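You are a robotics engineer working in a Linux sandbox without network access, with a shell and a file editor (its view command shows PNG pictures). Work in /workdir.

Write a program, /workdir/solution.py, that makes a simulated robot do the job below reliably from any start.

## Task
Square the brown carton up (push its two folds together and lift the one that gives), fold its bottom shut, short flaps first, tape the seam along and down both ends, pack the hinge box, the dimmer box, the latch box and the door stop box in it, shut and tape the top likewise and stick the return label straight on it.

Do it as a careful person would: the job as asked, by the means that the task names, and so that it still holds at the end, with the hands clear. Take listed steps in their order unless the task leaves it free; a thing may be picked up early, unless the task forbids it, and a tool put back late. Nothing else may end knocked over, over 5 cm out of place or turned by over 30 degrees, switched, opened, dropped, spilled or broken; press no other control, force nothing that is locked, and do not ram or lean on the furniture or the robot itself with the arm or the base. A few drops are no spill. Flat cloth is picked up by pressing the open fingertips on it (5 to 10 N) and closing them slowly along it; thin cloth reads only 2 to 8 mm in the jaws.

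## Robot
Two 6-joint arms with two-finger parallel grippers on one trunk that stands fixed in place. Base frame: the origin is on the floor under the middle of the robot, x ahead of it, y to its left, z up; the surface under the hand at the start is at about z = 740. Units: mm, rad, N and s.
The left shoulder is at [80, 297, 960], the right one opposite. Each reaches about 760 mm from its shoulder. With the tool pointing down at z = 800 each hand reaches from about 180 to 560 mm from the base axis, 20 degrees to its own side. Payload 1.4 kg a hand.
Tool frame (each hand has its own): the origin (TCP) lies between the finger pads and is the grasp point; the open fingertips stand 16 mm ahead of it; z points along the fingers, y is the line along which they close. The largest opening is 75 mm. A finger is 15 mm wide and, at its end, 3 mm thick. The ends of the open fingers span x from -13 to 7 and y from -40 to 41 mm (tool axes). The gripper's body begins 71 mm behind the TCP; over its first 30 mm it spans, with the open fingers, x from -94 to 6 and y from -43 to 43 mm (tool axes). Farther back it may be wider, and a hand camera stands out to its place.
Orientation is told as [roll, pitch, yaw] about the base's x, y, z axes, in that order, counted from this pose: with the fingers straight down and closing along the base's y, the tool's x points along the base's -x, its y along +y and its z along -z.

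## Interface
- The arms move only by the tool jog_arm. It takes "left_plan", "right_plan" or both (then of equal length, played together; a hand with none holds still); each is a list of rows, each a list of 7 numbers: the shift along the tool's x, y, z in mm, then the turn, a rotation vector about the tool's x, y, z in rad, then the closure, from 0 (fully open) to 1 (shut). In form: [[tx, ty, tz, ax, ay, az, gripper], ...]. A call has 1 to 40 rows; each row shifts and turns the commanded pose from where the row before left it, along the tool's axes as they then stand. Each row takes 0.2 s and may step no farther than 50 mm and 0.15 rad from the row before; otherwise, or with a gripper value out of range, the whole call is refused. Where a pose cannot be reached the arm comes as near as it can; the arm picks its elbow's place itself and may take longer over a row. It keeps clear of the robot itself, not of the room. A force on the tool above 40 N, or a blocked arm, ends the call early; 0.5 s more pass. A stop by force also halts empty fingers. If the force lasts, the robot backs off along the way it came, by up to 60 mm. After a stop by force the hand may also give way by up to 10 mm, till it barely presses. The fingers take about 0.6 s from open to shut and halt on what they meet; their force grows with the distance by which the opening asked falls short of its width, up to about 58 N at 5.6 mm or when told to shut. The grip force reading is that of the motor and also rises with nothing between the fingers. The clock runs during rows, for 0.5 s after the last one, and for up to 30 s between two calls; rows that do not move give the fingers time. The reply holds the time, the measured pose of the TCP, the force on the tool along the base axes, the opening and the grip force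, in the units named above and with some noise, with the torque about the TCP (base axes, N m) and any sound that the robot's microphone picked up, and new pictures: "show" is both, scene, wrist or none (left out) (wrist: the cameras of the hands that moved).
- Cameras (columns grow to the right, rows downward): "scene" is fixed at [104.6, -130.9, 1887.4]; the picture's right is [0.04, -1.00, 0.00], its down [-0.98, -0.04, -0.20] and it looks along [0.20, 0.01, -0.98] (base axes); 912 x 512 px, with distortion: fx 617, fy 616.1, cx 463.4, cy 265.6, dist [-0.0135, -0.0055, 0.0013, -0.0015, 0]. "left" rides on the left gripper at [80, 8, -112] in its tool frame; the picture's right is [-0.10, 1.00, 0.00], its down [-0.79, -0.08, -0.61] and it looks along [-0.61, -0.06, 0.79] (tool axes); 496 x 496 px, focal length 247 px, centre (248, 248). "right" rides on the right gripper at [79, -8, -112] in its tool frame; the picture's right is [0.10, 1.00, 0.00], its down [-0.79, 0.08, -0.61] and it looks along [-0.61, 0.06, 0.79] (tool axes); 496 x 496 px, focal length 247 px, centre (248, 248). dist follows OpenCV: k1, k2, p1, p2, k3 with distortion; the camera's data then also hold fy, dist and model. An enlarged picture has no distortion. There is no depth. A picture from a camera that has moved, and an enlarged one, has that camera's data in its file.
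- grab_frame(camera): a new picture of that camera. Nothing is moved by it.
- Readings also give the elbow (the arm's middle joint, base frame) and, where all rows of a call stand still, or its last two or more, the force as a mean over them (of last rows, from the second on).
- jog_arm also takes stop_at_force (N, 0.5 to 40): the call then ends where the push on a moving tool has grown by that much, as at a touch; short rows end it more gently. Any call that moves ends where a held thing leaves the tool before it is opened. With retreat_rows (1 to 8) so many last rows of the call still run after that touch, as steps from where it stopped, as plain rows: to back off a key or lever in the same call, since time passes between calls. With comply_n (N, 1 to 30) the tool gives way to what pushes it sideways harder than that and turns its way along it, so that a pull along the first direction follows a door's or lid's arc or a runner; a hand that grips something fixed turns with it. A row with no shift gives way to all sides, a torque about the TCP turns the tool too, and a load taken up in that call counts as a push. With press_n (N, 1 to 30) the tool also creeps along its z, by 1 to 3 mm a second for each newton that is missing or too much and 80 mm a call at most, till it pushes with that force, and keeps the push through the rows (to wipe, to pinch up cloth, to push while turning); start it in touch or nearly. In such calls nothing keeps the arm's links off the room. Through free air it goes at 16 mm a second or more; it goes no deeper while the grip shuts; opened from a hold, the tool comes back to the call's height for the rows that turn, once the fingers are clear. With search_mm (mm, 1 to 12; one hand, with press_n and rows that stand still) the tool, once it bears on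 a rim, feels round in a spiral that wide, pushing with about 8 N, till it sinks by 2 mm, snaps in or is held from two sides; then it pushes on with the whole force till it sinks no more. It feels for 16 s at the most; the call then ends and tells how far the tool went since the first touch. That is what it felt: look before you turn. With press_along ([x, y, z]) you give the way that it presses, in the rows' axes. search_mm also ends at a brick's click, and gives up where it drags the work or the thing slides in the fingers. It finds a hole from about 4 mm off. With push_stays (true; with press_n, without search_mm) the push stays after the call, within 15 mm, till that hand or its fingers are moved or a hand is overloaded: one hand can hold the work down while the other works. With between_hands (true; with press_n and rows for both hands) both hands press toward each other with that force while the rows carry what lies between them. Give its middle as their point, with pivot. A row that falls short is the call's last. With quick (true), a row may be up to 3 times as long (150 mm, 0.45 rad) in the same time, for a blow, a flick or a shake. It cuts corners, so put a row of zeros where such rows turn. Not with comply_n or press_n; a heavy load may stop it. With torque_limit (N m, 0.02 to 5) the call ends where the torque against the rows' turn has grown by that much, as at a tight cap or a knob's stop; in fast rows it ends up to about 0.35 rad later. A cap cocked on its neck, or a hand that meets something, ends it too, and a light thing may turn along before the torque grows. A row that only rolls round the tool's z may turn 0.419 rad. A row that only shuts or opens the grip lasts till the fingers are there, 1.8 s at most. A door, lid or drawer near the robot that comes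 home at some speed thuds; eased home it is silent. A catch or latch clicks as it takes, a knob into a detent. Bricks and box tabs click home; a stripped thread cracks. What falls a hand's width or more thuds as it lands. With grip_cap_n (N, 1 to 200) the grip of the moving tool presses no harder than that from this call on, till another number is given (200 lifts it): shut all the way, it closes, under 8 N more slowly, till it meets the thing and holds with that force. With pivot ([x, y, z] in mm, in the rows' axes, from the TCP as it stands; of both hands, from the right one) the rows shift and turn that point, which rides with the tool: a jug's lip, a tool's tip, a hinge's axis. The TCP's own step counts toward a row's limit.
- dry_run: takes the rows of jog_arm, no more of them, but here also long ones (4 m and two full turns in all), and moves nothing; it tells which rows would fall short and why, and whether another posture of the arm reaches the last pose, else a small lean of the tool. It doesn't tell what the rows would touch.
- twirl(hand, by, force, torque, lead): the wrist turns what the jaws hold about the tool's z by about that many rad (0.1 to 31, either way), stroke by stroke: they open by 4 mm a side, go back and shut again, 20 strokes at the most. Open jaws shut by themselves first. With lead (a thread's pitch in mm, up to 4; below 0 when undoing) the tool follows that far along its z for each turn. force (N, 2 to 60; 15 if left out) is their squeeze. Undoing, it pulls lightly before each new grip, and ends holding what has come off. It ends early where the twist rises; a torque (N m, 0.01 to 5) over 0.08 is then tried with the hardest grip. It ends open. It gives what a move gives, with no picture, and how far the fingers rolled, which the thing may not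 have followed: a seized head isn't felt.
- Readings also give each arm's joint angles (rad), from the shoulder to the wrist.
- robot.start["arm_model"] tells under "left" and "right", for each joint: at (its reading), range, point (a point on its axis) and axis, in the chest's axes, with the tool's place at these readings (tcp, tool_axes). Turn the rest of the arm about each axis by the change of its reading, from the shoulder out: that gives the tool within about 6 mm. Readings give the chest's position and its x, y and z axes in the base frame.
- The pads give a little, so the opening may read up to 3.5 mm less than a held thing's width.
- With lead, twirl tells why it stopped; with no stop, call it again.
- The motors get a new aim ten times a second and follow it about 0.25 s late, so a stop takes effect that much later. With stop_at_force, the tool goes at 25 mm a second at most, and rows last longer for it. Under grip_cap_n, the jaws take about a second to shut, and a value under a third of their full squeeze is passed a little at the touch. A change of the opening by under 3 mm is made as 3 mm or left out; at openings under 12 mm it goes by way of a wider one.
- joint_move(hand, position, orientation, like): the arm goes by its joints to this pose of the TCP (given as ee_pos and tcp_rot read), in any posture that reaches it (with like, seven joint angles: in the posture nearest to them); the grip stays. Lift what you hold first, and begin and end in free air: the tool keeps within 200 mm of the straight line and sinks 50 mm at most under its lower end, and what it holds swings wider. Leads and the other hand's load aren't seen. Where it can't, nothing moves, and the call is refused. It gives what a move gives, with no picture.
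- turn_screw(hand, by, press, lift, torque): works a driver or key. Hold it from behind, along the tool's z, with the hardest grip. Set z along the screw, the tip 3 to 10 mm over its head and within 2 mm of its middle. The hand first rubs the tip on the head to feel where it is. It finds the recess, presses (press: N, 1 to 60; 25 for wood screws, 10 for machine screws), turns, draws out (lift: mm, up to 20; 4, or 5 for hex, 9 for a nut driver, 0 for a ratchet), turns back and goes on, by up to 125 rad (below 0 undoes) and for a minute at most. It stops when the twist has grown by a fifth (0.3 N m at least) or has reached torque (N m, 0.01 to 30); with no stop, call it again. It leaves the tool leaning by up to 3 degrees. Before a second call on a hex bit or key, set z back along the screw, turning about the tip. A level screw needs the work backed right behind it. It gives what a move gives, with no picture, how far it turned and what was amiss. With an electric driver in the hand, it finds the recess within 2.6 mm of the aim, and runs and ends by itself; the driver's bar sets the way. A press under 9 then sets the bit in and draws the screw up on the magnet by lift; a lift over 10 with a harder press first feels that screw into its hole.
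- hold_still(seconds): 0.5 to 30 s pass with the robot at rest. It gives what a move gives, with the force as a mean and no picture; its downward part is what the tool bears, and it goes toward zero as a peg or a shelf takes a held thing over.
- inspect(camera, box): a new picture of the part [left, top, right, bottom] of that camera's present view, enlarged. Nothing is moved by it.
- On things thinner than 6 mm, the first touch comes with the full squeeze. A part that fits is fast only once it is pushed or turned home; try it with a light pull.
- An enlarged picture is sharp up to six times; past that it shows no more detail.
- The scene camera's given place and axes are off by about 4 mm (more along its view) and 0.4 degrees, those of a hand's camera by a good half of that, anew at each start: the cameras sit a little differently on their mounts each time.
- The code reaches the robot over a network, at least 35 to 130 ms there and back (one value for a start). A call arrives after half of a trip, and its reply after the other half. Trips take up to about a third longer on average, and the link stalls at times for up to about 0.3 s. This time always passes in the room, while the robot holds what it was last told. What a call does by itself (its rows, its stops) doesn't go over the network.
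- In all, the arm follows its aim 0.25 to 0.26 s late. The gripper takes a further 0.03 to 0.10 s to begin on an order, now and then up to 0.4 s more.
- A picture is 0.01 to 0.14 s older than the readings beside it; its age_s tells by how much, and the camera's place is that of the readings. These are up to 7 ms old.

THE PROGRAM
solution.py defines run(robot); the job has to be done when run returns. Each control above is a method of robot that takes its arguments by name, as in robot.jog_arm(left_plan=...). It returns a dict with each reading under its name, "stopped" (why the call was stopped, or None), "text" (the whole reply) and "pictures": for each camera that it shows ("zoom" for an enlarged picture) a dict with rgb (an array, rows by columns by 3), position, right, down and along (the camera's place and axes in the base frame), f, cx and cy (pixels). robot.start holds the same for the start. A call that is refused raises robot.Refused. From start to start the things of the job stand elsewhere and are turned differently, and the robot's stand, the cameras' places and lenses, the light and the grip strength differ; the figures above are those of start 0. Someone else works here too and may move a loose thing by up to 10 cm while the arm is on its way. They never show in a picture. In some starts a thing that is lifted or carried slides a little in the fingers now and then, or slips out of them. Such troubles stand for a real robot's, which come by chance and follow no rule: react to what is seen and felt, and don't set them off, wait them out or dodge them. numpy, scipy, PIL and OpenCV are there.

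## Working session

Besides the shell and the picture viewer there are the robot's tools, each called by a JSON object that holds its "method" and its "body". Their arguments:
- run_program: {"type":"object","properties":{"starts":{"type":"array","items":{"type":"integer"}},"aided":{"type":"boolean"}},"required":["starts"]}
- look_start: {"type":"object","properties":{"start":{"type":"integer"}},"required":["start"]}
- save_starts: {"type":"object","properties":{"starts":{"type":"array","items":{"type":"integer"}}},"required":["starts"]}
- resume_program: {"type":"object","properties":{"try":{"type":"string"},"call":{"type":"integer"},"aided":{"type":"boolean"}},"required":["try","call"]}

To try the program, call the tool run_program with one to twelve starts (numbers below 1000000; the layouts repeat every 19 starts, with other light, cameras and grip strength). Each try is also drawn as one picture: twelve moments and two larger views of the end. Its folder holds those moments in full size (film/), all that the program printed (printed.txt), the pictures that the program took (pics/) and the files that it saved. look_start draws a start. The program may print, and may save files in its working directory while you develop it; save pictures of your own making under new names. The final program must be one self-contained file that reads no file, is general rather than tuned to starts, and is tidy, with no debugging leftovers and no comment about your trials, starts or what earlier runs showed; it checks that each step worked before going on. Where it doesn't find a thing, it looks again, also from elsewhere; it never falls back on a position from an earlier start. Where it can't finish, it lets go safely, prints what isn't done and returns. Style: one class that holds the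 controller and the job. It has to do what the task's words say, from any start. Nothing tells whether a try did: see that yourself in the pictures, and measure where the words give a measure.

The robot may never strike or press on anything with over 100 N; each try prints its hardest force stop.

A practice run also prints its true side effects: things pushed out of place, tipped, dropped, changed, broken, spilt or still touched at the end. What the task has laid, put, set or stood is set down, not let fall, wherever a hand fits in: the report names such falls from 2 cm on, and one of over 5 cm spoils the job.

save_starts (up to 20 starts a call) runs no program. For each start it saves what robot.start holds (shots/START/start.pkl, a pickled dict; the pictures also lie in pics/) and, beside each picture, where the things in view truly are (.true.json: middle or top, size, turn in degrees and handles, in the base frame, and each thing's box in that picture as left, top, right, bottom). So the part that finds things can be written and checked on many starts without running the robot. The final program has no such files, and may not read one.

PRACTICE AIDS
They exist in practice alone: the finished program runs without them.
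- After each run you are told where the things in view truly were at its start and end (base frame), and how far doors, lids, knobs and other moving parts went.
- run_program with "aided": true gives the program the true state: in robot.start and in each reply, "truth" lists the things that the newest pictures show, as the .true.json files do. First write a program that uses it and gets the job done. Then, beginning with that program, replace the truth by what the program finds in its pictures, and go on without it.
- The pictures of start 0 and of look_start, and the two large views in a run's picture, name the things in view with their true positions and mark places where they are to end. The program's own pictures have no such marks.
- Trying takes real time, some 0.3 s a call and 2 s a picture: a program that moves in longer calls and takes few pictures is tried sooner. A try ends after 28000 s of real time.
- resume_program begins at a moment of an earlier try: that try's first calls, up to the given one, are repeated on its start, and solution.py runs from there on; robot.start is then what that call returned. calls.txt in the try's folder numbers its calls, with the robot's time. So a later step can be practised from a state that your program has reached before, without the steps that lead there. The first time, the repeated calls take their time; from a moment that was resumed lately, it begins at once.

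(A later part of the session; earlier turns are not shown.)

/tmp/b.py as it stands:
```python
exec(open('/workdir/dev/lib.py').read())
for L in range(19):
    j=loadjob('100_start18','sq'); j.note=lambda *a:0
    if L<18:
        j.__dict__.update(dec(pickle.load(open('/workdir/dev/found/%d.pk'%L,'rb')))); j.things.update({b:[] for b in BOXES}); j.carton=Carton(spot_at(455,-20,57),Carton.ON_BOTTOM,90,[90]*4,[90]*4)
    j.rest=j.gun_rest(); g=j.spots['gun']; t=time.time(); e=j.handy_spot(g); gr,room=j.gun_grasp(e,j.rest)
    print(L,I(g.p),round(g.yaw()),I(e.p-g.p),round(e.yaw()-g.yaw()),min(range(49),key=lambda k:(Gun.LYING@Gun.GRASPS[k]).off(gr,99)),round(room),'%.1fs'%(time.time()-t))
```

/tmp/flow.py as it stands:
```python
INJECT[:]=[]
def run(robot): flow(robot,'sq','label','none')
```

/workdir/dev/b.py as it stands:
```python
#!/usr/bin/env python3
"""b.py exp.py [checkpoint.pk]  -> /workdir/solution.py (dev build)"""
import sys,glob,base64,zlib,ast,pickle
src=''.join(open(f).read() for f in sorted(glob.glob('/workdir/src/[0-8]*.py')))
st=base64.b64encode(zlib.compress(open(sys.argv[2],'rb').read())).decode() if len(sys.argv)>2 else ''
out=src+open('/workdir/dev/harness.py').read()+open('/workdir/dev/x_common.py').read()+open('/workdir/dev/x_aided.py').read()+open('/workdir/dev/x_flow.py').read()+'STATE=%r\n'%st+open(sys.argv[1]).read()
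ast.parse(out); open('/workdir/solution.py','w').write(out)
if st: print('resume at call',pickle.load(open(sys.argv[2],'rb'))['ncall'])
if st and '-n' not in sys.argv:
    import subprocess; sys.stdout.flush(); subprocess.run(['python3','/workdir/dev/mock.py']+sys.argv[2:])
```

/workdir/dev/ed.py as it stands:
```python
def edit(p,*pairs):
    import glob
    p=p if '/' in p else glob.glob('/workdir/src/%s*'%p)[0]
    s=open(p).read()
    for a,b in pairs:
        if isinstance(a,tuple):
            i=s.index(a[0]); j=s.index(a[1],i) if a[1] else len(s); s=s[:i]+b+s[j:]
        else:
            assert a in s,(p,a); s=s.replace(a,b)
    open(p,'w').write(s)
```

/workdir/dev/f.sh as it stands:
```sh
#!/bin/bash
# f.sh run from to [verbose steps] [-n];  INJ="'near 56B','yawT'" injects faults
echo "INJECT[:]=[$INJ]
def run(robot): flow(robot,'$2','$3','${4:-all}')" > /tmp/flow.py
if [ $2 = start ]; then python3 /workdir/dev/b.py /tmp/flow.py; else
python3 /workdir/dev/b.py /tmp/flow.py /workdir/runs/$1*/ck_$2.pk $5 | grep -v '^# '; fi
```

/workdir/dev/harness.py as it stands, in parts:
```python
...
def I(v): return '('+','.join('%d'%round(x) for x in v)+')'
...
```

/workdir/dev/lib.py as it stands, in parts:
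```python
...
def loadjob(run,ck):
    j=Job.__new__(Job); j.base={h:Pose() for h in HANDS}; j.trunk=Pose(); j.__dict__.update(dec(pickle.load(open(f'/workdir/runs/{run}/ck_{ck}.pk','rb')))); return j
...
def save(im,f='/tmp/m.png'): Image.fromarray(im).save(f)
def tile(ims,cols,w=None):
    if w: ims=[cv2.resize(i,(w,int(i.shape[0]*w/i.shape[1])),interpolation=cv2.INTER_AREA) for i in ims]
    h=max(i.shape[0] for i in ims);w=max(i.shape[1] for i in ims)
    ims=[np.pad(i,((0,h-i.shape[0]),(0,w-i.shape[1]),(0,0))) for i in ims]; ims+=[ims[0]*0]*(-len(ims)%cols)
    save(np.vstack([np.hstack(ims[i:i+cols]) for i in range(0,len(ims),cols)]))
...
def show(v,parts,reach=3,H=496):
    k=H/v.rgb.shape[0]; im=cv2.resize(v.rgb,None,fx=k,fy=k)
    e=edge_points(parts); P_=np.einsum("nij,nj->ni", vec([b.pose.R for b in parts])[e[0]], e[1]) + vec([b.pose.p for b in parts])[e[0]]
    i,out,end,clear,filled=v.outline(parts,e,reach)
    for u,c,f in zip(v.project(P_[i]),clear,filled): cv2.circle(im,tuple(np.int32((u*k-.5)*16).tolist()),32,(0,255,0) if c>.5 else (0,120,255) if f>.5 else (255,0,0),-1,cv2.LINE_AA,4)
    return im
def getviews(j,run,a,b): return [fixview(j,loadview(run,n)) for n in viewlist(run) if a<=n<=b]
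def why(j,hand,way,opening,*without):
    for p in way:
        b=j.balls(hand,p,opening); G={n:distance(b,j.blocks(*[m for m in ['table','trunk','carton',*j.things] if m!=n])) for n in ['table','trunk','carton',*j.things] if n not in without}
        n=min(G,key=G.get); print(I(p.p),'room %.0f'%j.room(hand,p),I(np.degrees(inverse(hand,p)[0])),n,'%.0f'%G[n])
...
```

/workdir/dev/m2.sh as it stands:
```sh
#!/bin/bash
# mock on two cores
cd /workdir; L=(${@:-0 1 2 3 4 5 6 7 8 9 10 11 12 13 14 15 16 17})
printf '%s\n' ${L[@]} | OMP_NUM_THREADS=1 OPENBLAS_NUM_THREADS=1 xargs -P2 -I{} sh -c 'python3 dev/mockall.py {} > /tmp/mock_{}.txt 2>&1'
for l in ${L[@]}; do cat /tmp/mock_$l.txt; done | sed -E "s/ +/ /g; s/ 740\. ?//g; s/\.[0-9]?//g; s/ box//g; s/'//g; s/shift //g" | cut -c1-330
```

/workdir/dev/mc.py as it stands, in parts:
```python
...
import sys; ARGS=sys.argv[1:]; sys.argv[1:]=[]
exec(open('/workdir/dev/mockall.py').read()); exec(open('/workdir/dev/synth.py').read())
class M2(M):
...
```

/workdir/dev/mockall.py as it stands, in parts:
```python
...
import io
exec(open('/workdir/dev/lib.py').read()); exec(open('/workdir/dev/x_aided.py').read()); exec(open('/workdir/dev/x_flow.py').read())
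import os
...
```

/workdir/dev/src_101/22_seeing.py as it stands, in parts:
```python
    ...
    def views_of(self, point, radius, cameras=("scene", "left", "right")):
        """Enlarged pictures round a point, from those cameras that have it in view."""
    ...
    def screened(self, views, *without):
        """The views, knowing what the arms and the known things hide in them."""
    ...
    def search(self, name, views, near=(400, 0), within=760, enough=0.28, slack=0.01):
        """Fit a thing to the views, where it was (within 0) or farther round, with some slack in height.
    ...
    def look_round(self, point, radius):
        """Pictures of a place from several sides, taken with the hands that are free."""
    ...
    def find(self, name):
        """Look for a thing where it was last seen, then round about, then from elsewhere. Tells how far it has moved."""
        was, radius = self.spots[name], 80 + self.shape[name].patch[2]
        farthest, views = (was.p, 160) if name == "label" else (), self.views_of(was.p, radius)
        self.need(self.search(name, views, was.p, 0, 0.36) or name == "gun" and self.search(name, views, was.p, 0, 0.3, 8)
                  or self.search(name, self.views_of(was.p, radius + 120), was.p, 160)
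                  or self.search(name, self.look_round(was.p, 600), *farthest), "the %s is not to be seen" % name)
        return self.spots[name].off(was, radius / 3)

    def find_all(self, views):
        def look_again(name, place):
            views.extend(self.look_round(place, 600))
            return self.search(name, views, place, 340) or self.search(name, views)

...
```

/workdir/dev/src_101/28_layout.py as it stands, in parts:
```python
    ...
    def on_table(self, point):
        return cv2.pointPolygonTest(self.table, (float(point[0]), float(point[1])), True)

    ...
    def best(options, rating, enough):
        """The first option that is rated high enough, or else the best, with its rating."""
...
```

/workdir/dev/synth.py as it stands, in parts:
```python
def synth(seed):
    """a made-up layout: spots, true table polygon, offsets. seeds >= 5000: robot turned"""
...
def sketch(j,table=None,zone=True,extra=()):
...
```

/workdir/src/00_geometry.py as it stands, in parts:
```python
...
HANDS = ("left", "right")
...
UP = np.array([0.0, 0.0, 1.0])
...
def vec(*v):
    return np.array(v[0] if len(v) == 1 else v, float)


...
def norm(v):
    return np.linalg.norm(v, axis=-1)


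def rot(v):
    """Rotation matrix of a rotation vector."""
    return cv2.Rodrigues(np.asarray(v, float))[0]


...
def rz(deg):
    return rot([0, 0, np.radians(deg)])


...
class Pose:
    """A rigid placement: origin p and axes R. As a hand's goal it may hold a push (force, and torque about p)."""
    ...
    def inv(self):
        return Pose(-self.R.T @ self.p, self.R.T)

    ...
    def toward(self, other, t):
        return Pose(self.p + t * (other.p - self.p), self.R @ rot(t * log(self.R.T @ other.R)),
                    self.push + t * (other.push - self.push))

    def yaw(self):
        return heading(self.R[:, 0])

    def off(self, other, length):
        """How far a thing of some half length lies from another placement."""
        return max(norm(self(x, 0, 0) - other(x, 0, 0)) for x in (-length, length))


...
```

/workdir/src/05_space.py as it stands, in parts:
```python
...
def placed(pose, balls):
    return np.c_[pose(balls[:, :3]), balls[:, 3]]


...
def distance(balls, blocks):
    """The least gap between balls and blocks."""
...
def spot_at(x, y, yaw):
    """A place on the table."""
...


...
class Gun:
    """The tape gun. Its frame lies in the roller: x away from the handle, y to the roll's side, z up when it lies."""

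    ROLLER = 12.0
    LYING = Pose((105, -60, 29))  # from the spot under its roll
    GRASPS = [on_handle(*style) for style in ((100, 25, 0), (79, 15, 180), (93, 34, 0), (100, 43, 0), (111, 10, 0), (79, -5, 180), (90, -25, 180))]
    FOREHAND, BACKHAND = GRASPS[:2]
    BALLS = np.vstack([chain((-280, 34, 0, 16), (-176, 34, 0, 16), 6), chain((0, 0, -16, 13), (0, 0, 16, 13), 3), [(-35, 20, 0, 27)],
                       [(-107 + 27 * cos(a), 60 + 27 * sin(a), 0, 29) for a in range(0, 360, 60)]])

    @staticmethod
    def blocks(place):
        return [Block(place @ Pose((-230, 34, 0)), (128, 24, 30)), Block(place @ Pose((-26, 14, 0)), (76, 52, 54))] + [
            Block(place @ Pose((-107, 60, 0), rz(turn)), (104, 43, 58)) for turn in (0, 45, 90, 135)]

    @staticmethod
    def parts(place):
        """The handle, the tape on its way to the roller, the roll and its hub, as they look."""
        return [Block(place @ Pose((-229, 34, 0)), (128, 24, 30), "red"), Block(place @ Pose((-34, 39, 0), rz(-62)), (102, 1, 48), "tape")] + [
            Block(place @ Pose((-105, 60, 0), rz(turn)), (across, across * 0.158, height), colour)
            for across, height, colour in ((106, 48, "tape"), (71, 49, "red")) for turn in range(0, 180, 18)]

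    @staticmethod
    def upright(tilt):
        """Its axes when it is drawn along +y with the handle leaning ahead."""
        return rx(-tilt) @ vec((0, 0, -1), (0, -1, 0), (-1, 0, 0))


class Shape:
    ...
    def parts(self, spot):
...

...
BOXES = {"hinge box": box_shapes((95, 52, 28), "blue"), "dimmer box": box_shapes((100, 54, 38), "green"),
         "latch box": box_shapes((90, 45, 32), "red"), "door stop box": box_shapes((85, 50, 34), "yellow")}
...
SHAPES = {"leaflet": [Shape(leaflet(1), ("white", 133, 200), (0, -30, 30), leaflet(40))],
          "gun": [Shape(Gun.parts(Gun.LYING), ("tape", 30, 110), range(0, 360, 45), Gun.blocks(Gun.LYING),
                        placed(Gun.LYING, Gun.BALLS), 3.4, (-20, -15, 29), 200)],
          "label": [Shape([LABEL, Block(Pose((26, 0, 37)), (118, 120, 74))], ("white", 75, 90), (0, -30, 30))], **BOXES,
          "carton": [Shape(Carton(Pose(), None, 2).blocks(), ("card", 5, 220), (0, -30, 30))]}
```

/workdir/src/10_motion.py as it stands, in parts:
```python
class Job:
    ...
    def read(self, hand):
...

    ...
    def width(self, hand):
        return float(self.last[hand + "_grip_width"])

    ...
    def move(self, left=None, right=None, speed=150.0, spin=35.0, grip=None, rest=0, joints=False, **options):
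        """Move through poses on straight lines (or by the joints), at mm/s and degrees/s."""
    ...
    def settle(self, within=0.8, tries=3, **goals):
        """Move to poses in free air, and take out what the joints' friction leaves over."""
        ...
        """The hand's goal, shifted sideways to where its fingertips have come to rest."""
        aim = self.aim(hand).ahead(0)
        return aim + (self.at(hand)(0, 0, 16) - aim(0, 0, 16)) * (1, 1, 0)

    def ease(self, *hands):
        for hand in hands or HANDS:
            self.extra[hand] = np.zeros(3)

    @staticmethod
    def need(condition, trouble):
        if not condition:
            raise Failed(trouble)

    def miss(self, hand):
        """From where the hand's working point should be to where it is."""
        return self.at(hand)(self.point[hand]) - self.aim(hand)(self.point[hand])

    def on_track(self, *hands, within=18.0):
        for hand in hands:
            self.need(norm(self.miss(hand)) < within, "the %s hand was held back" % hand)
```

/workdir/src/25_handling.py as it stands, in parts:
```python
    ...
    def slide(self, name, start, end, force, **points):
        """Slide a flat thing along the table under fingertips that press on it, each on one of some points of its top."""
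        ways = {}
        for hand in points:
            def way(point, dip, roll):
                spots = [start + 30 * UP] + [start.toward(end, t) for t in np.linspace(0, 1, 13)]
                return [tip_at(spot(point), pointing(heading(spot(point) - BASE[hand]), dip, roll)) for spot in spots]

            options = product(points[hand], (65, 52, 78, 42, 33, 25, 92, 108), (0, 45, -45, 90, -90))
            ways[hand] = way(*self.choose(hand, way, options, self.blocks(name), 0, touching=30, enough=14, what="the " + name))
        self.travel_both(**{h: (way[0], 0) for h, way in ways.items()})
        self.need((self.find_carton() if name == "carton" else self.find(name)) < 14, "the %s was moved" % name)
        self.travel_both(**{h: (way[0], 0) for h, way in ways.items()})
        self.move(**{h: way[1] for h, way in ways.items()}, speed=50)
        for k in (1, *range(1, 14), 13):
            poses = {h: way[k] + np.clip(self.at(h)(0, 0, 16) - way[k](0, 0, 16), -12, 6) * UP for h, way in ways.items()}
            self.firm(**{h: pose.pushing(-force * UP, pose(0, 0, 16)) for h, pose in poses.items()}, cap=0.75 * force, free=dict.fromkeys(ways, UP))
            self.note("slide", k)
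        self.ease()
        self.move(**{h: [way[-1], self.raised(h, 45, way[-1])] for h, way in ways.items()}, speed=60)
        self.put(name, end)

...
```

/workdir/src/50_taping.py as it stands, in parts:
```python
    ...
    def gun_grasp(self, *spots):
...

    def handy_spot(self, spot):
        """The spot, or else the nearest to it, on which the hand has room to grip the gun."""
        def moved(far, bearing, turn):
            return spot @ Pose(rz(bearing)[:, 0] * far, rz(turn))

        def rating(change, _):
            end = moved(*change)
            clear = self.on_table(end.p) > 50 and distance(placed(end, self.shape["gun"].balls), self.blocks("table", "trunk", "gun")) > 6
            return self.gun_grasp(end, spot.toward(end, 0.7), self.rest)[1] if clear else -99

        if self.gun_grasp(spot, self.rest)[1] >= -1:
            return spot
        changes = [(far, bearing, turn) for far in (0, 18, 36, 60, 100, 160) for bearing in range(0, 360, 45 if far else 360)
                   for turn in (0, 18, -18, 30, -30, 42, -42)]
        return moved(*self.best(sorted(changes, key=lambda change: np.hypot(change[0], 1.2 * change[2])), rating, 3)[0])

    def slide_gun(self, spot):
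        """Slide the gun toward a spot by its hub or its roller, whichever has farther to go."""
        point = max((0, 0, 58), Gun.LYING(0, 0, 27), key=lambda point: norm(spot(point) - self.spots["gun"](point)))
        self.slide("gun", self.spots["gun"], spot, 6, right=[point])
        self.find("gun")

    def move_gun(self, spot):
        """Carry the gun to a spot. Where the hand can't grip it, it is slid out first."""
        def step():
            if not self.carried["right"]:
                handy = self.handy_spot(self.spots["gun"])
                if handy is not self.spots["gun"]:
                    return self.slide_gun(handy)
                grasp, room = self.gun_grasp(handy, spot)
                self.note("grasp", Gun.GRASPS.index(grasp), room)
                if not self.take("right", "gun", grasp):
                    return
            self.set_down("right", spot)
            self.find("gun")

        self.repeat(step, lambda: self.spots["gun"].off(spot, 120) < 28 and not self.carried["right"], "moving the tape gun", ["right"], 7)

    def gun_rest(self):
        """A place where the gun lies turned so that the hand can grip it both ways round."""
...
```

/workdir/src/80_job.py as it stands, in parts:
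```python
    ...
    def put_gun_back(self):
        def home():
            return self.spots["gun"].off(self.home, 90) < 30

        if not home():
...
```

View /tmp/m.png

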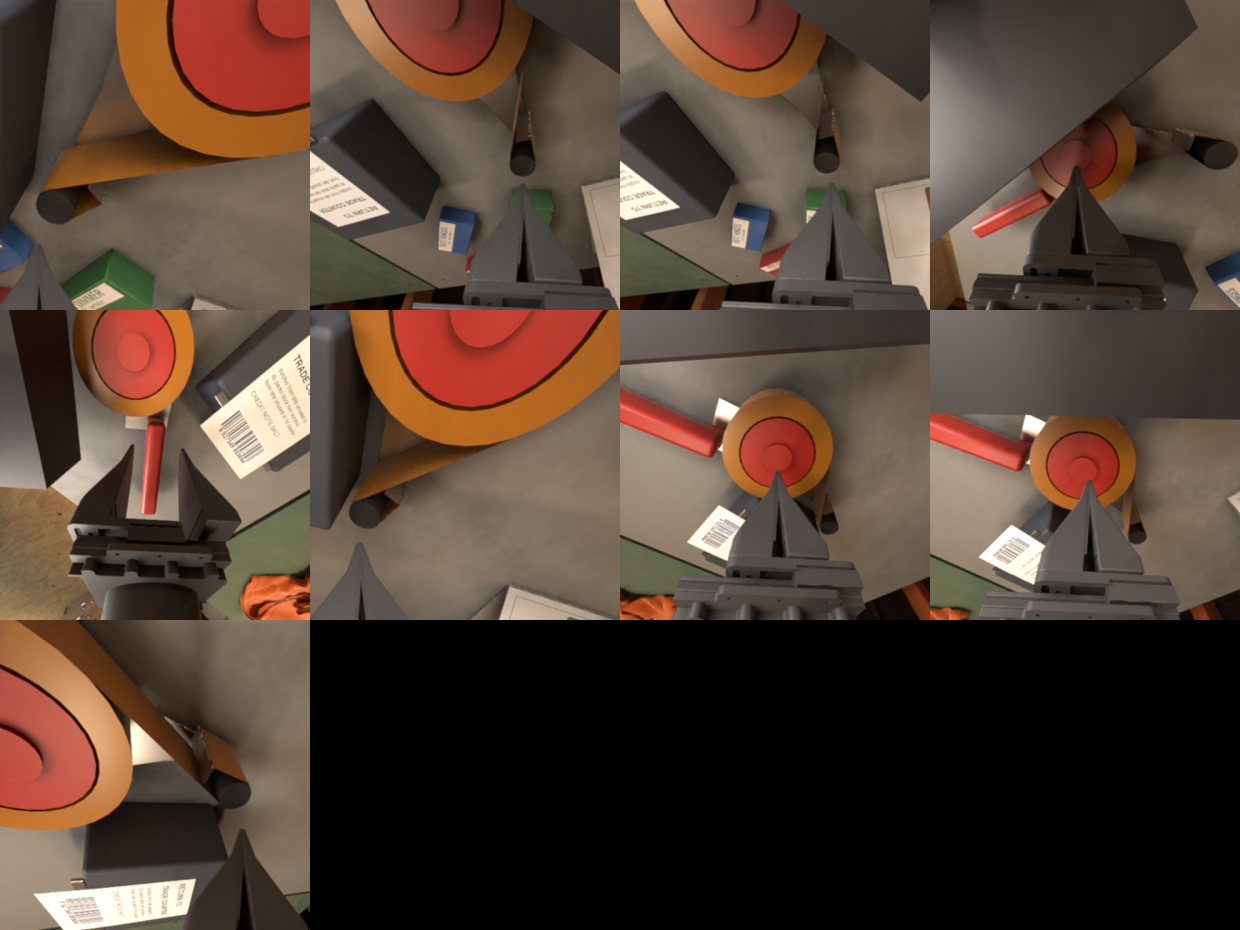

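```bash
cd /workdir && cat > /tmp/e.py <<'E'
exec(open('/workdir/dev/ed.py').read())
edit('05',
('''    FOREHAND, BACKHAND = GRASPS[:2]
''','''    FOREHAND, BACKHAND = GRASPS[:2]
    MIDDLE, TOPS = vec(-20, -15, 29), vec((0, 0, 58), (105, -60, 56))  # of its weight; of its hub and its roller
'''),
('''    @staticmethod
    def upright(tilt):''','''    @staticmethod
    def dragged(spot, point, shift):
        """The spot that it comes to when a point of it is dragged along the table."""
        lever = (point - Gun.MIDDLE) * (1, 1, 0)
        for _ in range(8):
            turn = np.cross(spot.R @ lever, shift / 8) / (lever @ lever + 77 ** 2)
            spot = Pose(spot(point) + shift / 8, rot(turn) @ spot.R) @ Pose(-point)
        return spot

    @staticmethod
    def upright(tilt):'''),
('3.4, (-20, -15, 29), 200','3.4, Gun.MIDDLE, 200'))
edit('50',
(('    def handy_spot(','    def move_gun('),
'''    def handy_spot(self, spot):
        """The spot if the hand has room to grip the gun there, or else the nearest such spot that the gun can be dragged to."""
        def rating(drag, beat):
            way = [Gun.dragged(spot, drag[0], t * drag[1]) for t in (1, 0.8, 0.5, 0.25)]
            clear = min(self.on_table(way[0].p) - 50, *[distance(placed(on_way, self.shape["gun"].balls), blocks) for on_way in way])
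            return clear if clear <= beat else min(clear, self.gun_grasp(*way[:2], self.rest)[1])

        if self.gun_grasp(spot, self.rest)[1] >= -1:
            return spot
        blocks = self.blocks("table", "trunk", "gun")
        drags = [(point, far * rz(bearing)[:, 0]) for far, point, bearing in product((35, 70, 110, 160), Gun.TOPS, range(0, 360, 15))]
        return Gun.dragged(spot, *self.best(drags, rating, 3)[0])

    def slide_gun(self, spot):
        """Drag the gun toward a spot by its hub or its roller, whichever brings it nearer."""
        here = self.spots["gun"]
        point = min(Gun.TOPS, key=lambda point: Gun.dragged(here, point, spot(point) - here(point)).off(spot, 90))
        self.slide("gun", here, Gun.dragged(here, point, spot(point) - here(point)), 6, right=[point])
        self.find("gun")

'''))
edit('80',
('''            return self.spots["gun"].off(self.home, 90) < 30
''','''            miss = self.home.inv() @ self.spots["gun"]
            return norm(miss(Gun.MIDDLE) - Gun.MIDDLE) < 32 and abs(miss.yaw()) < 22
'''))
edit('25',
('''        self.move(**{h: way[1] for h, way in ways.items()}, speed=50)
''','''        self.settle(within=3, **{h: way[1] + 6 * UP for h, way in ways.items()})
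'''))
E
python3 /tmp/e.py; cat > /tmp/t.py <<'E'
exec(open('/workdir/dev/lib.py').read())
for a,b,k in (((38.2,-486.4,-44.7),(42.3,-464.4,-26.9),1),((42.3,-464.4,-26.9),(48.9,-455.7,-13.1),1),((50.9,-453.1,-9.2),(58,-450.6,2.6),1),((9.1,-488.6,-3.2),(17.7,-512.5,-32.2),1),((17.7,-512.5,-32.2),(34,-495.5,-26.8),0),((34.8,-497.1,-27.1),(27,-507.1,-37.3),1)):
    a,b=spot_at(*a),spot_at(*b); p=Gun.TOPS[k]; e=Gun.dragged(a,p,b(p)-a(p)); print(I(e.p-b.p),round(e.yaw()-b.yaw(),1))
for run in ('102_start75','100_start18'):
    j=loadjob(run,'sq'); j.note=lambda *a:0; j.shape={n:SHAPES[n][0] for n in j.shape}; j.last={h+'_grip_width':75 for h in HANDS}
    j.rest=j.gun_rest(); t=time.time(); s=j.spots['gun']; h=j.handy_spot(s); g,r=j.gun_grasp(h,j.rest)
    print(I(s.p),s.yaw(),I(h.p),h.yaw(),Gun.GRASPS.index(g),r,time.time()-t, distance(placed(h+40*UP,j.shape['gun'].balls),j.blocks('table','gun'))); why(j,'right',[h@g],55,'gun','table')
E
python3 /tmp/t.py
```

```text
(2,1,0) -0.9
(2,2,0) -1.0
(2,4,0) -2.2
(-10,-6,0) 5.3
(0,0,0) -2.1
(1,0,0) -0.6
(39,-487,740) -44.20028290540469 (103,-470,740) 3.4766452558367438 4 1.892199254391583 6.318349123001099 -22.294622918780647
(-6,-502,766) room 7 (-104,11,149,24,80,-108) label 2
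(39,-487,740) -43.72562499242536 (104,-470,740) 3.835245583696963 4 1.7348816051891998 6.324878692626953 -21.520950326133175
(-5,-504,766) room 7 (-104,11,148,24,80,-108) label 2
```

```bash
cd /workdir && cat > /tmp/t.py <<'E'
exec(open('/workdir/dev/lib.py').read()); exec(open('/workdir/dev/synth.py').read())
for run in ('102_start75',):
    j=loadjob(run,'sq'); j.note=lambda *a:0; j.shape={n:SHAPES[n][0] for n in j.shape}; j.last={h+'_grip_width':75 for h in HANDS}
    j.rest=j.gun_rest(); s=j.spots['gun']; B=j.shape['gun'].balls; out=[]
    for far,k,b in product((50,80,110,140,170,210,250,300),(0,1),range(-60,70,10)):
        way=[Gun.dragged(s,Gun.TOPS[k],t*far*rz(b)[:,0]) for t in (1,.8,.5,.25)]
        c=min(distance(placed(w,B),j.blocks('table','trunk','gun')) for w in way); c2=min(distance(placed(w,B),j.blocks('table','trunk','gun',*BOXES)) for w in way)
        if c2<0: continue
        g,r=j.gun_grasp(way[0],j.rest)
        if r>0: print(far,k,b,I([*way[0].p[:2],way[0].yaw()]),'clear %d %d'%(c,c2),'lift %d'%distance(placed(way[0]+40*UP,B),j.blocks('table','gun')),Gun.GRASPS.index(g),'%.0f'%r)
    save(sketch(j,j.table))
E
python3 /tmp/t.py
```

```text
80 1 -40 (83,-545,-35) clear 14 17 lift 17 3 4
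80 1 -30 (85,-537,-32) clear 9 20 lift 16 3 3
80 1 -20 (85,-527,-29) clear 2 23 lift 8 0 3
80 1 -10 (83,-517,-26) clear -5 26 lift 3 0 6
80 1 0 (80,-506,-23) clear 2 29 lift 8 4 4
110 1 10 (94,-501,-14) clear 9 34 lift 7 0 7
110 1 20 (85,-486,-11) clear 28 39 lift -6 0 5
140 1 20 (104,-488,-4) clear 28 30 lift -3 1 3
140 1 30 (91,-470,-2) clear 42 44 lift -20 1 9
170 1 20 (125,-490,3) clear 15 15 lift -2 4 3
170 1 30 (109,-469,6) clear 28 28 lift -23 4 5
170 1 40 (91,-449,8) clear 46 46 lift -37 1 5
210 1 30 (138,-467,15) clear 3 3 lift -27 4 6
250 0 -50 (200,-678,-71) clear -38 5 lift 1 0 7
250 0 -40 (231,-648,-65) clear -38 2 lift 1 4 1
250 1 30 (169,-462,22) clear 7 7 lift -22 4 6
250 1 40 (144,-436,27) clear 4 4 lift -37 5 2
300 1 30 (212,-453,30) clear 1 1 lift -3 1 9
300 1 40 (182,-422,35) clear 2 2 lift -35 1 9Traceback (most recent call last):
  File "/tmp/t.py", line 11, in <module>
    save(sketch(j,j.table))
         ~~~~~~^^^^^^^^^^^
  File "<string>", line 34, in sketch
  File "<string>", line 33, in <lambda>
IndexError: index 1 is out of bounds for axis 1 with size 1
```

View /tmp/m.png

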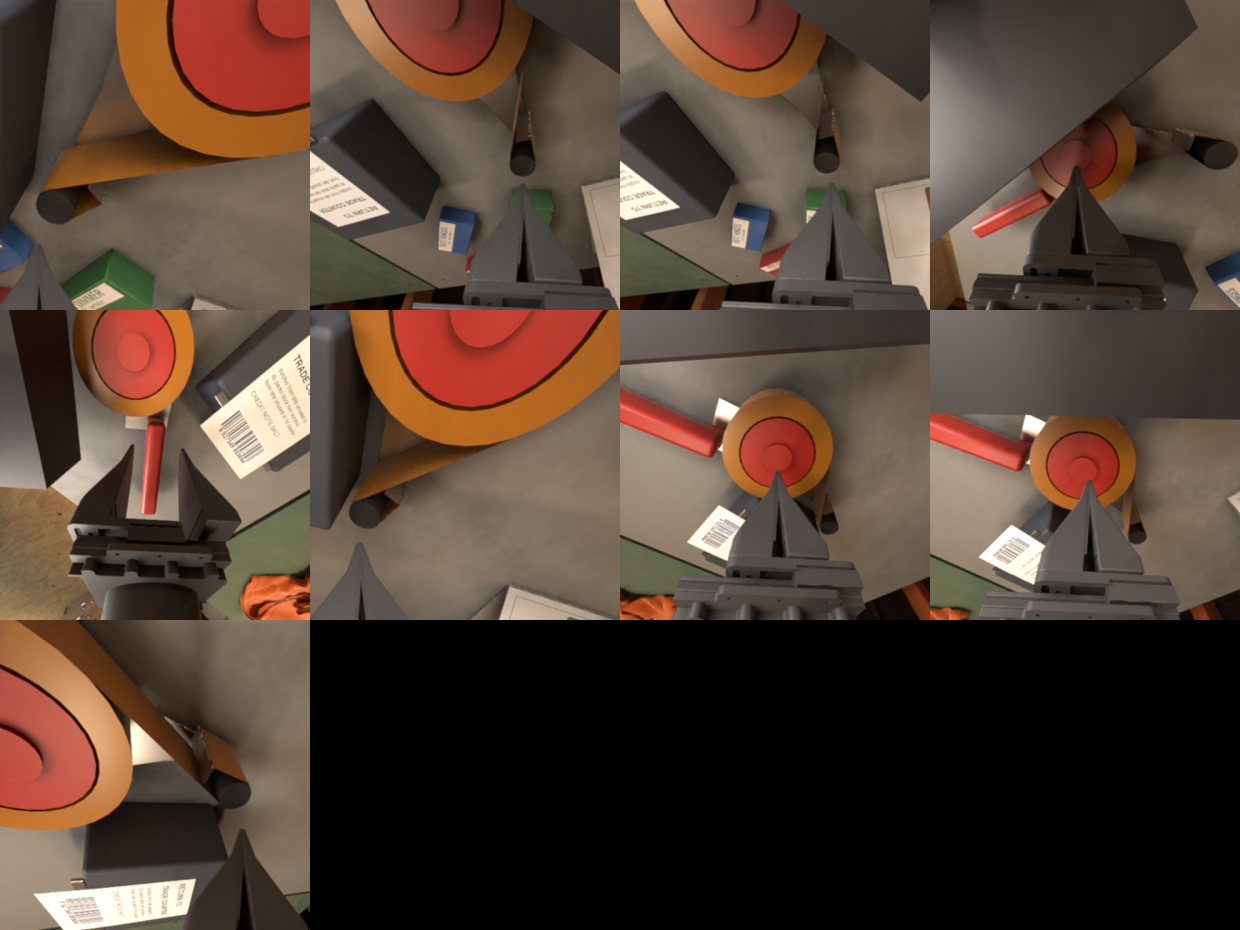

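```bash
cd /workdir && cat > /tmp/e.py <<'E'
exec(open('/workdir/dev/ed.py').read())
edit('50',
(('    def handy_spot(','    def slide_gun('),
'''    def handy_spot(self, spot):
        """The spot if the hand has room to grip and lift the gun there, or else the nearest such spot that it can be dragged to."""
        def gap(spot, *without):
            return distance(placed(spot, self.shape["gun"].balls), self.blocks("table", "gun", *without))

        def rating(end, beat):
            clear = min(self.on_table(end.p) - 50, gap(end + 40 * UP), *[gap(spot.toward(end, t), "trunk") - 3 for t in (0.4, 0.7, 1)])
            return clear if clear <= beat else min(clear, self.gun_grasp(end, self.rest)[1])

        if gap(spot + 40 * UP) > -12 and self.gun_grasp(spot, self.rest)[1] > -2:
            return spot
        drags = product((15, 30, 55, 80, 110, 150), Gun.TOPS, range(0, 360, 10))
        return self.best((Gun.dragged(spot, point, far * rz(bearing)[:, 0]) for far, point, bearing in drags), rating, 3)[0]

'''))
E
python3 /tmp/e.py; dev/m2.sh 18 0| cut -c1-150; grep -E 'slide 13' /tmp/mock/18/notes.txt | cut -c1-30;  dev/f.sh 102_start75 sq label none -n
```

```text
== 18 1102 s, cpu 40 [spots (425,-45,22) (455,-20,57) (405,-85,-18), dimmer [ 202 -652] -68 7, hinge [ 106 -737] -84 10, latch [ 188 -814] -116 6, doo
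!! grasp 3 4
 !! room left -0 call 180
 !! room left -1 call 181
 !! room left -1 call 182
 !! room left -0 call 183
== 0 951 s, cpu 14 [spots (425,5,22) (455,-20,57) (405,85,18), door stop [417 430] 20 5, latch [469 328] -176 5, dimmer [569 446] -164 12, latch [588 
!! grasp 4 1
#75 slide 13 |l e(-1,-2,-21) P
#76 slide 13 |l e(-1,-1,-21) P
#145 slide 13 |l e(0,0,0) P(0,
#146 slide 13 |l e(0,0,0) P(0,
#623 slide 13 |l e(0,0,0) P(0,
#624 slide 13 |l e(0,0,0) P(0,
resume at call 243
```

{"method": "resume_program", "body": {"try": "102_start75", "call": 243, "aided": true}}

```text
start 75: the program ran to its end; ended at 1534 s after 892 calls; force stops 0; side effects: none; picture: runs/105_start75/film.png
truly, at the start (base frame, mm): hinge box middle [347.0, 65.0, 754.0], turned -134.0 degrees; brown carton inside top [243.0, -140.0, 828.0], turned -133.0 degrees; dimmer box middle [461.0, -278.0, 759.0], turned -146.0 degrees; latch box middle [417.0, 6.0, 756.0], turned -101.0 degrees; door stop box middle [578.0, -145.0, 757.0], turned 43.0 degrees; return label middle [-12.0, -621.0, 815.0], turned -133.0 degrees; leaflet middle [475.0, -476.0, 873.0], turned -133.0 degrees; brown carton left top flap middle [365.0, -207.0, 749.0], turned to 0.0 degrees (shut 90.0, open 0.0); brown carton front top flap middle [344.0, -235.0, 742.0], turned to 0.0 degrees (shut 90.0, open 0.0); brown carton back top flap middle [228.0, -359.0, 752.0], turned to 0.0 degrees (shut 90.0, open 0.0); brown carton left wall middle [300.0, -145.0, 749.0], turned to 2.0 degrees (shut 90.0, open 0.0); brown carton back wall middle [159.0, -295.0, 752.0], turned to 178.0 degrees (shut 90.0, open 0.0); brown carton left bottom flap middle [235.0, -84.0, 749.0], turned to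 0.0 degrees (shut 90.0, open 0.0); brown carton front bottom flap middle [208.0, -107.0, 742.0], turned to 0.0 degrees (shut 90.0, open 0.0); brown carton back bottom flap middle [91.0, -230.0, 752.0], turned to 0.0 degrees (shut 90.0, open 0.0); red tape gun middle [21.0, -468.0, 769.0], turned -41.0 degrees
truly, at the end (base frame, mm): brown carton middle [434.0, 79.0, 792.0], turned 8.0 degrees; dimmer box middle [385.0, 22.0, 766.0], turned 5.0 degrees; return label middle [454.0, -47.0, 845.0], turned -81.0 degrees; brown carton back top flap middle [455.0, -50.0, 843.0], turned to 90.2 degrees (shut 90.0, open 0.0); brown carton left top flap middle [369.0, -18.0, 839.0], turned to 90.0 degrees (shut 90.0, open 0.0); brown carton back wall middle [461.0, -92.0, 792.0], turned to 90.8 degrees (shut 90.0, open 0.0); brown carton front top flap middle [440.0, 37.0, 843.0], turned to 90.2 degrees (shut 90.0, open 0.0); brown carton left wall middle [327.0, -24.0, 792.0], turned to 89.2 degrees (shut 90.0, open 0.0); leaflet middle [476.0, -477.0, 873.0], turned -134.0 degrees; brown carton right top flap middle [525.0, 4.0, 839.0], turned to 90.0 degrees (shut 90.0, open 0.0); brown carton right wall middle [568.0, 11.0, 792.0], turned to 89.2 degrees (shut 90.0, open 0.0)
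truly, parts that move: brown carton left top flap turns from 90 (shut) to 0 (open) degrees: 0 at the start, -0.2 to 127.9 on the way, 90 at the end; brown carton front top flap turns from 90 (shut) to 0 (open) degrees: 0 at the start, -17.6 to 90.3 on the way, 90.2 at the end; brown carton back top flap turns from 90 (shut) to 0 (open) degrees: 0 at the start, -16.8 to 90.3 on the way, 90.2 at the end; brown carton left wall turns from 90 (shut) to 0 (open) degrees: 2 at the start, 2 to 92.8 on the way, 89.2 at the end; brown carton back wall turns from 90 (shut) to 0 (open) degrees: 178 at the start, 87.2 to 178 on the way, 90.8 at the end; brown carton left bottom flap turns from 90 (shut) to 0 (open) degrees: 0 at the start, 0 to 141 on the way, 89.7 at the end; brown carton front bottom flap turns from 90 (shut) to 0 (open) degrees: 0 at the start, -24.5 to 90.3 on the way, 90 at the end; brown carton back bottom flap turns from 90 (shut) to 0 (open) degrees: 0 at the start, -17.3 to 90.3 on the way, 90 at the end
  search #247 gun False sc28 
  search #247 gun False sc28 
  search #259 gun True sc50 (-21,-4,-50)
  gun moved 50.4 #259
  [260] the gun was moved
While moving the tape gun, the gun was moved.
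  search #266 gun False sc19 
  search #266 gun False sc19 
  search #277 gun False sc11 
  [278] the gun is not to be seen
While moving the tape gun, the gun is not to be seen.
  search #284 gun False sc19 
  search #284 gun False sc18 
  search #295 gun True sc48 (-20,-4,-53)
  search #317 gun False sc-37 
  search #317 gun False sc-38 
  search #327 gun False sc-5 
  [328] the gun is not to be seen
While moving the tape gun, the gun is not to be seen.
# right the gun ['.', 52, -90] 8 (0.1s)
  search #334 gun False sc-40 
  search #334 gun False sc-40 
  gun moved 202.4 #337
  [338] the gun was moved
While moving the tape gun, the gun was moved.
  gun moved 13.2 #363
  gun moved 10.5 #387
# left a short flap [14] -0 (0.0s)
  !! room left -0.1 call 419
  !! room left -1.6 call 420
  !! room left -1.6 call 421
  !! room left -0.4 call 422
  search #689 hinge box True sc82 (-29,-5,-3)
  search #716 hinge box False sc34 
  hinge box moved 17.2 #719
  search #742 latch box True sc79 (-34,-10,-2)
  held #812 door stop box [-2.5 -0.   2.3 -0.5  0.3  0.2] 37.0
  search #839 hinge box False sc34 
  hinge box moved 11.5 #842
!! grasp 4 4
  gun moved 21.2 #1069
DONE label #1135
```

```bash
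cd /workdir && grep -E 'search gun' runs/105_start75/notes.txt | awk '{n=substr($1,2)+0} n<390||n>1040' | sed 's/|l e.*//; s/  */ /g; s/search gun//' | paste -sd' '; cat > /tmp/t.py <<'E'
exec(open('/workdir/dev/lib.py').read())
j=loadjob('102_start75','sq'); j.note=lambda *a:0; j.shape={n:SHAPES[n][0] for n in j.shape}
V=j.screened(getviews(j,'105_start75',245,259),'gun'); print([(v.call,v.name) for v in V])
tile([show(v,j.shape['gun'].parts(j.spots['gun'])) for v in V if v.name!='left'],4,320)
E
python3 /tmp/t.py
```

```text
#247  0 [ 38.7 -486.9 -44.6 -0. ] 28.7  #247  0 [ 38.2 -487.2 -44.7 -1.1] 28.0  #250  160 [ 38.5 -486.8 315.4 -0. ] 27.3  #259  760 [ 37.4 -483.2 269.4 0. ] 50.0  #266  0 [ 38.2 -483.4 -92.2 0. ] 19.4  #266  0 [ 38.4 -483.3 -91.9 2. ] 19.6  #269  160 [ 38.6 -483.1 68.7 0. ] 10.6  #277  760 [ 37.9 -483.9 121.2 0. ] 11.6  #284  0 [ 38.3 -483.3 -93. 0. ] 19.4  #284  0 [ 38.4 -483.3 -92.7 1.8] 19.0  #287  160 [ 38.5 -483.3 249. 0. ] 12.8  #295  760 [ 38.4 -484. 266.5 0. ] 48.3  #317  0 [ -86.8 -564.9 -115.6 -0. ] -37.4  #317  0 [ -87. -564.6 -116.3 -1.6] -38.2  #320  160 [ 99.3 -474.4 -3.3 -0. ] -7.7  #327  760 [ 15.7 -596.7 274.8 -0. ] -5.3  #334  0 [ -88.6 -562.4 -119.5 -0. ] -41.0  #334  0 [ -87.4 -564.3 -118.6 -2.9] -40.5  #337  160 [ 0.1 -494.4 331.9 0. ] 69.6  #343  0 [ -0.8 -500.2 -29.3 -0. ] 74.1  #363  0 [ 18.8 -513.8 -23.4 -0. ] 73.9  #367  0 [ 21. -512.9 -22.4 0. ] 70.8  #387  0 [ 348.5 -322.5 38.2 0. ] 59.6  #1045  0 [ 83. -509.2 -22.9 -0. ] 58.4  #1049  0 [ 82.6 -509. -23.5 0. ] 57.9  #1069  0 [ 35.7 -506.1 -40.7 0. ] 41.7 
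[(245, 'scene'), (246, 'left'), (247, 'right'), (248, 'scene'), (249, 'left'), (250, 'right'), (252, 'scene'), (253, 'left'), (254, 'right'), (257, 'scene'), (258, 'left'), (259, 'right')]
```

View /tmp/m.png

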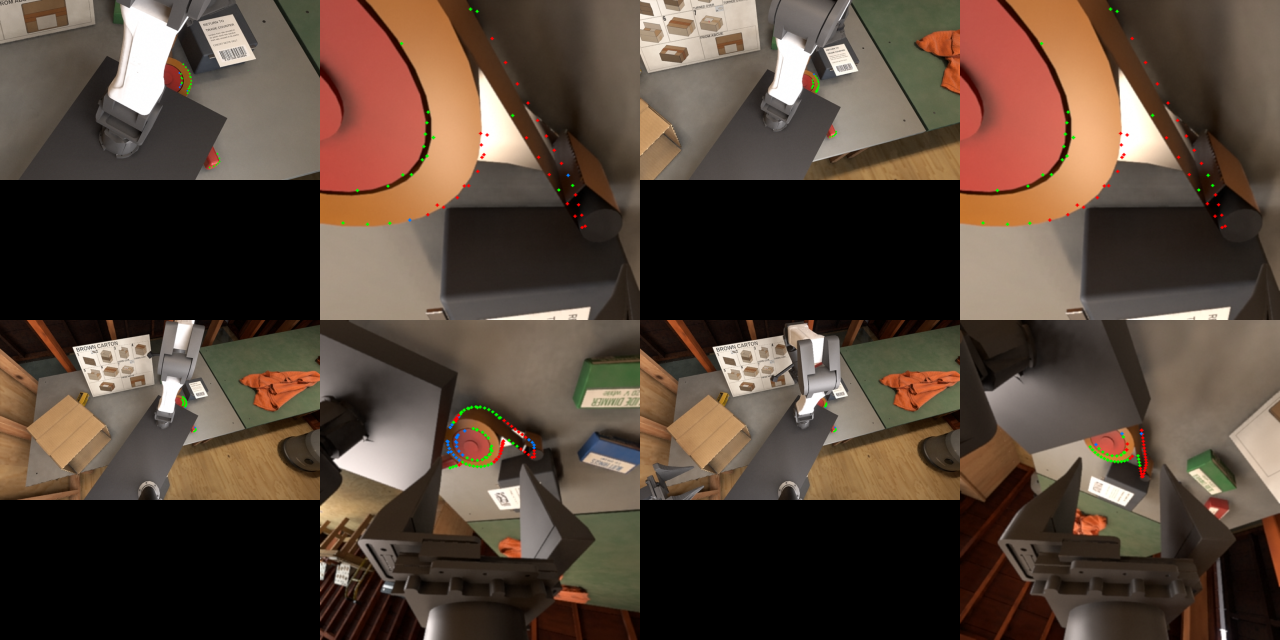

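```bash
cd /workdir && cat > /tmp/e.py <<'E'
exec(open('/workdir/dev/ed.py').read())
edit('22',
(('        was, radius = self.spots[name], 80','        return self.spots[name].off(was'),
'''        was, radius = self.spots[name], 80 + self.shape[name].patch[2]

        def there(views):
            return self.search(name, views, was.p, 0, 0.36) or name == "gun" and self.search(name, views, was.p, 0, 0.24, 8)

        def anywhere(views):
            return there(views) or self.search(name, views, *((was.p, 160) if name == "label" else ()))

        self.need(there(self.views_of(was.p, radius)) or self.search(name, self.views_of(was.p, radius + 120), was.p, 160)
                  or anywhere(self.look_round(was.p, 600)), "the %s is not to be seen" % name)
'''))
E
python3 /tmp/e.py; dev/f.sh 0 start label none; rm -rf dev/src_106; cp -r src dev/src_106
```

```text
(no output)
```

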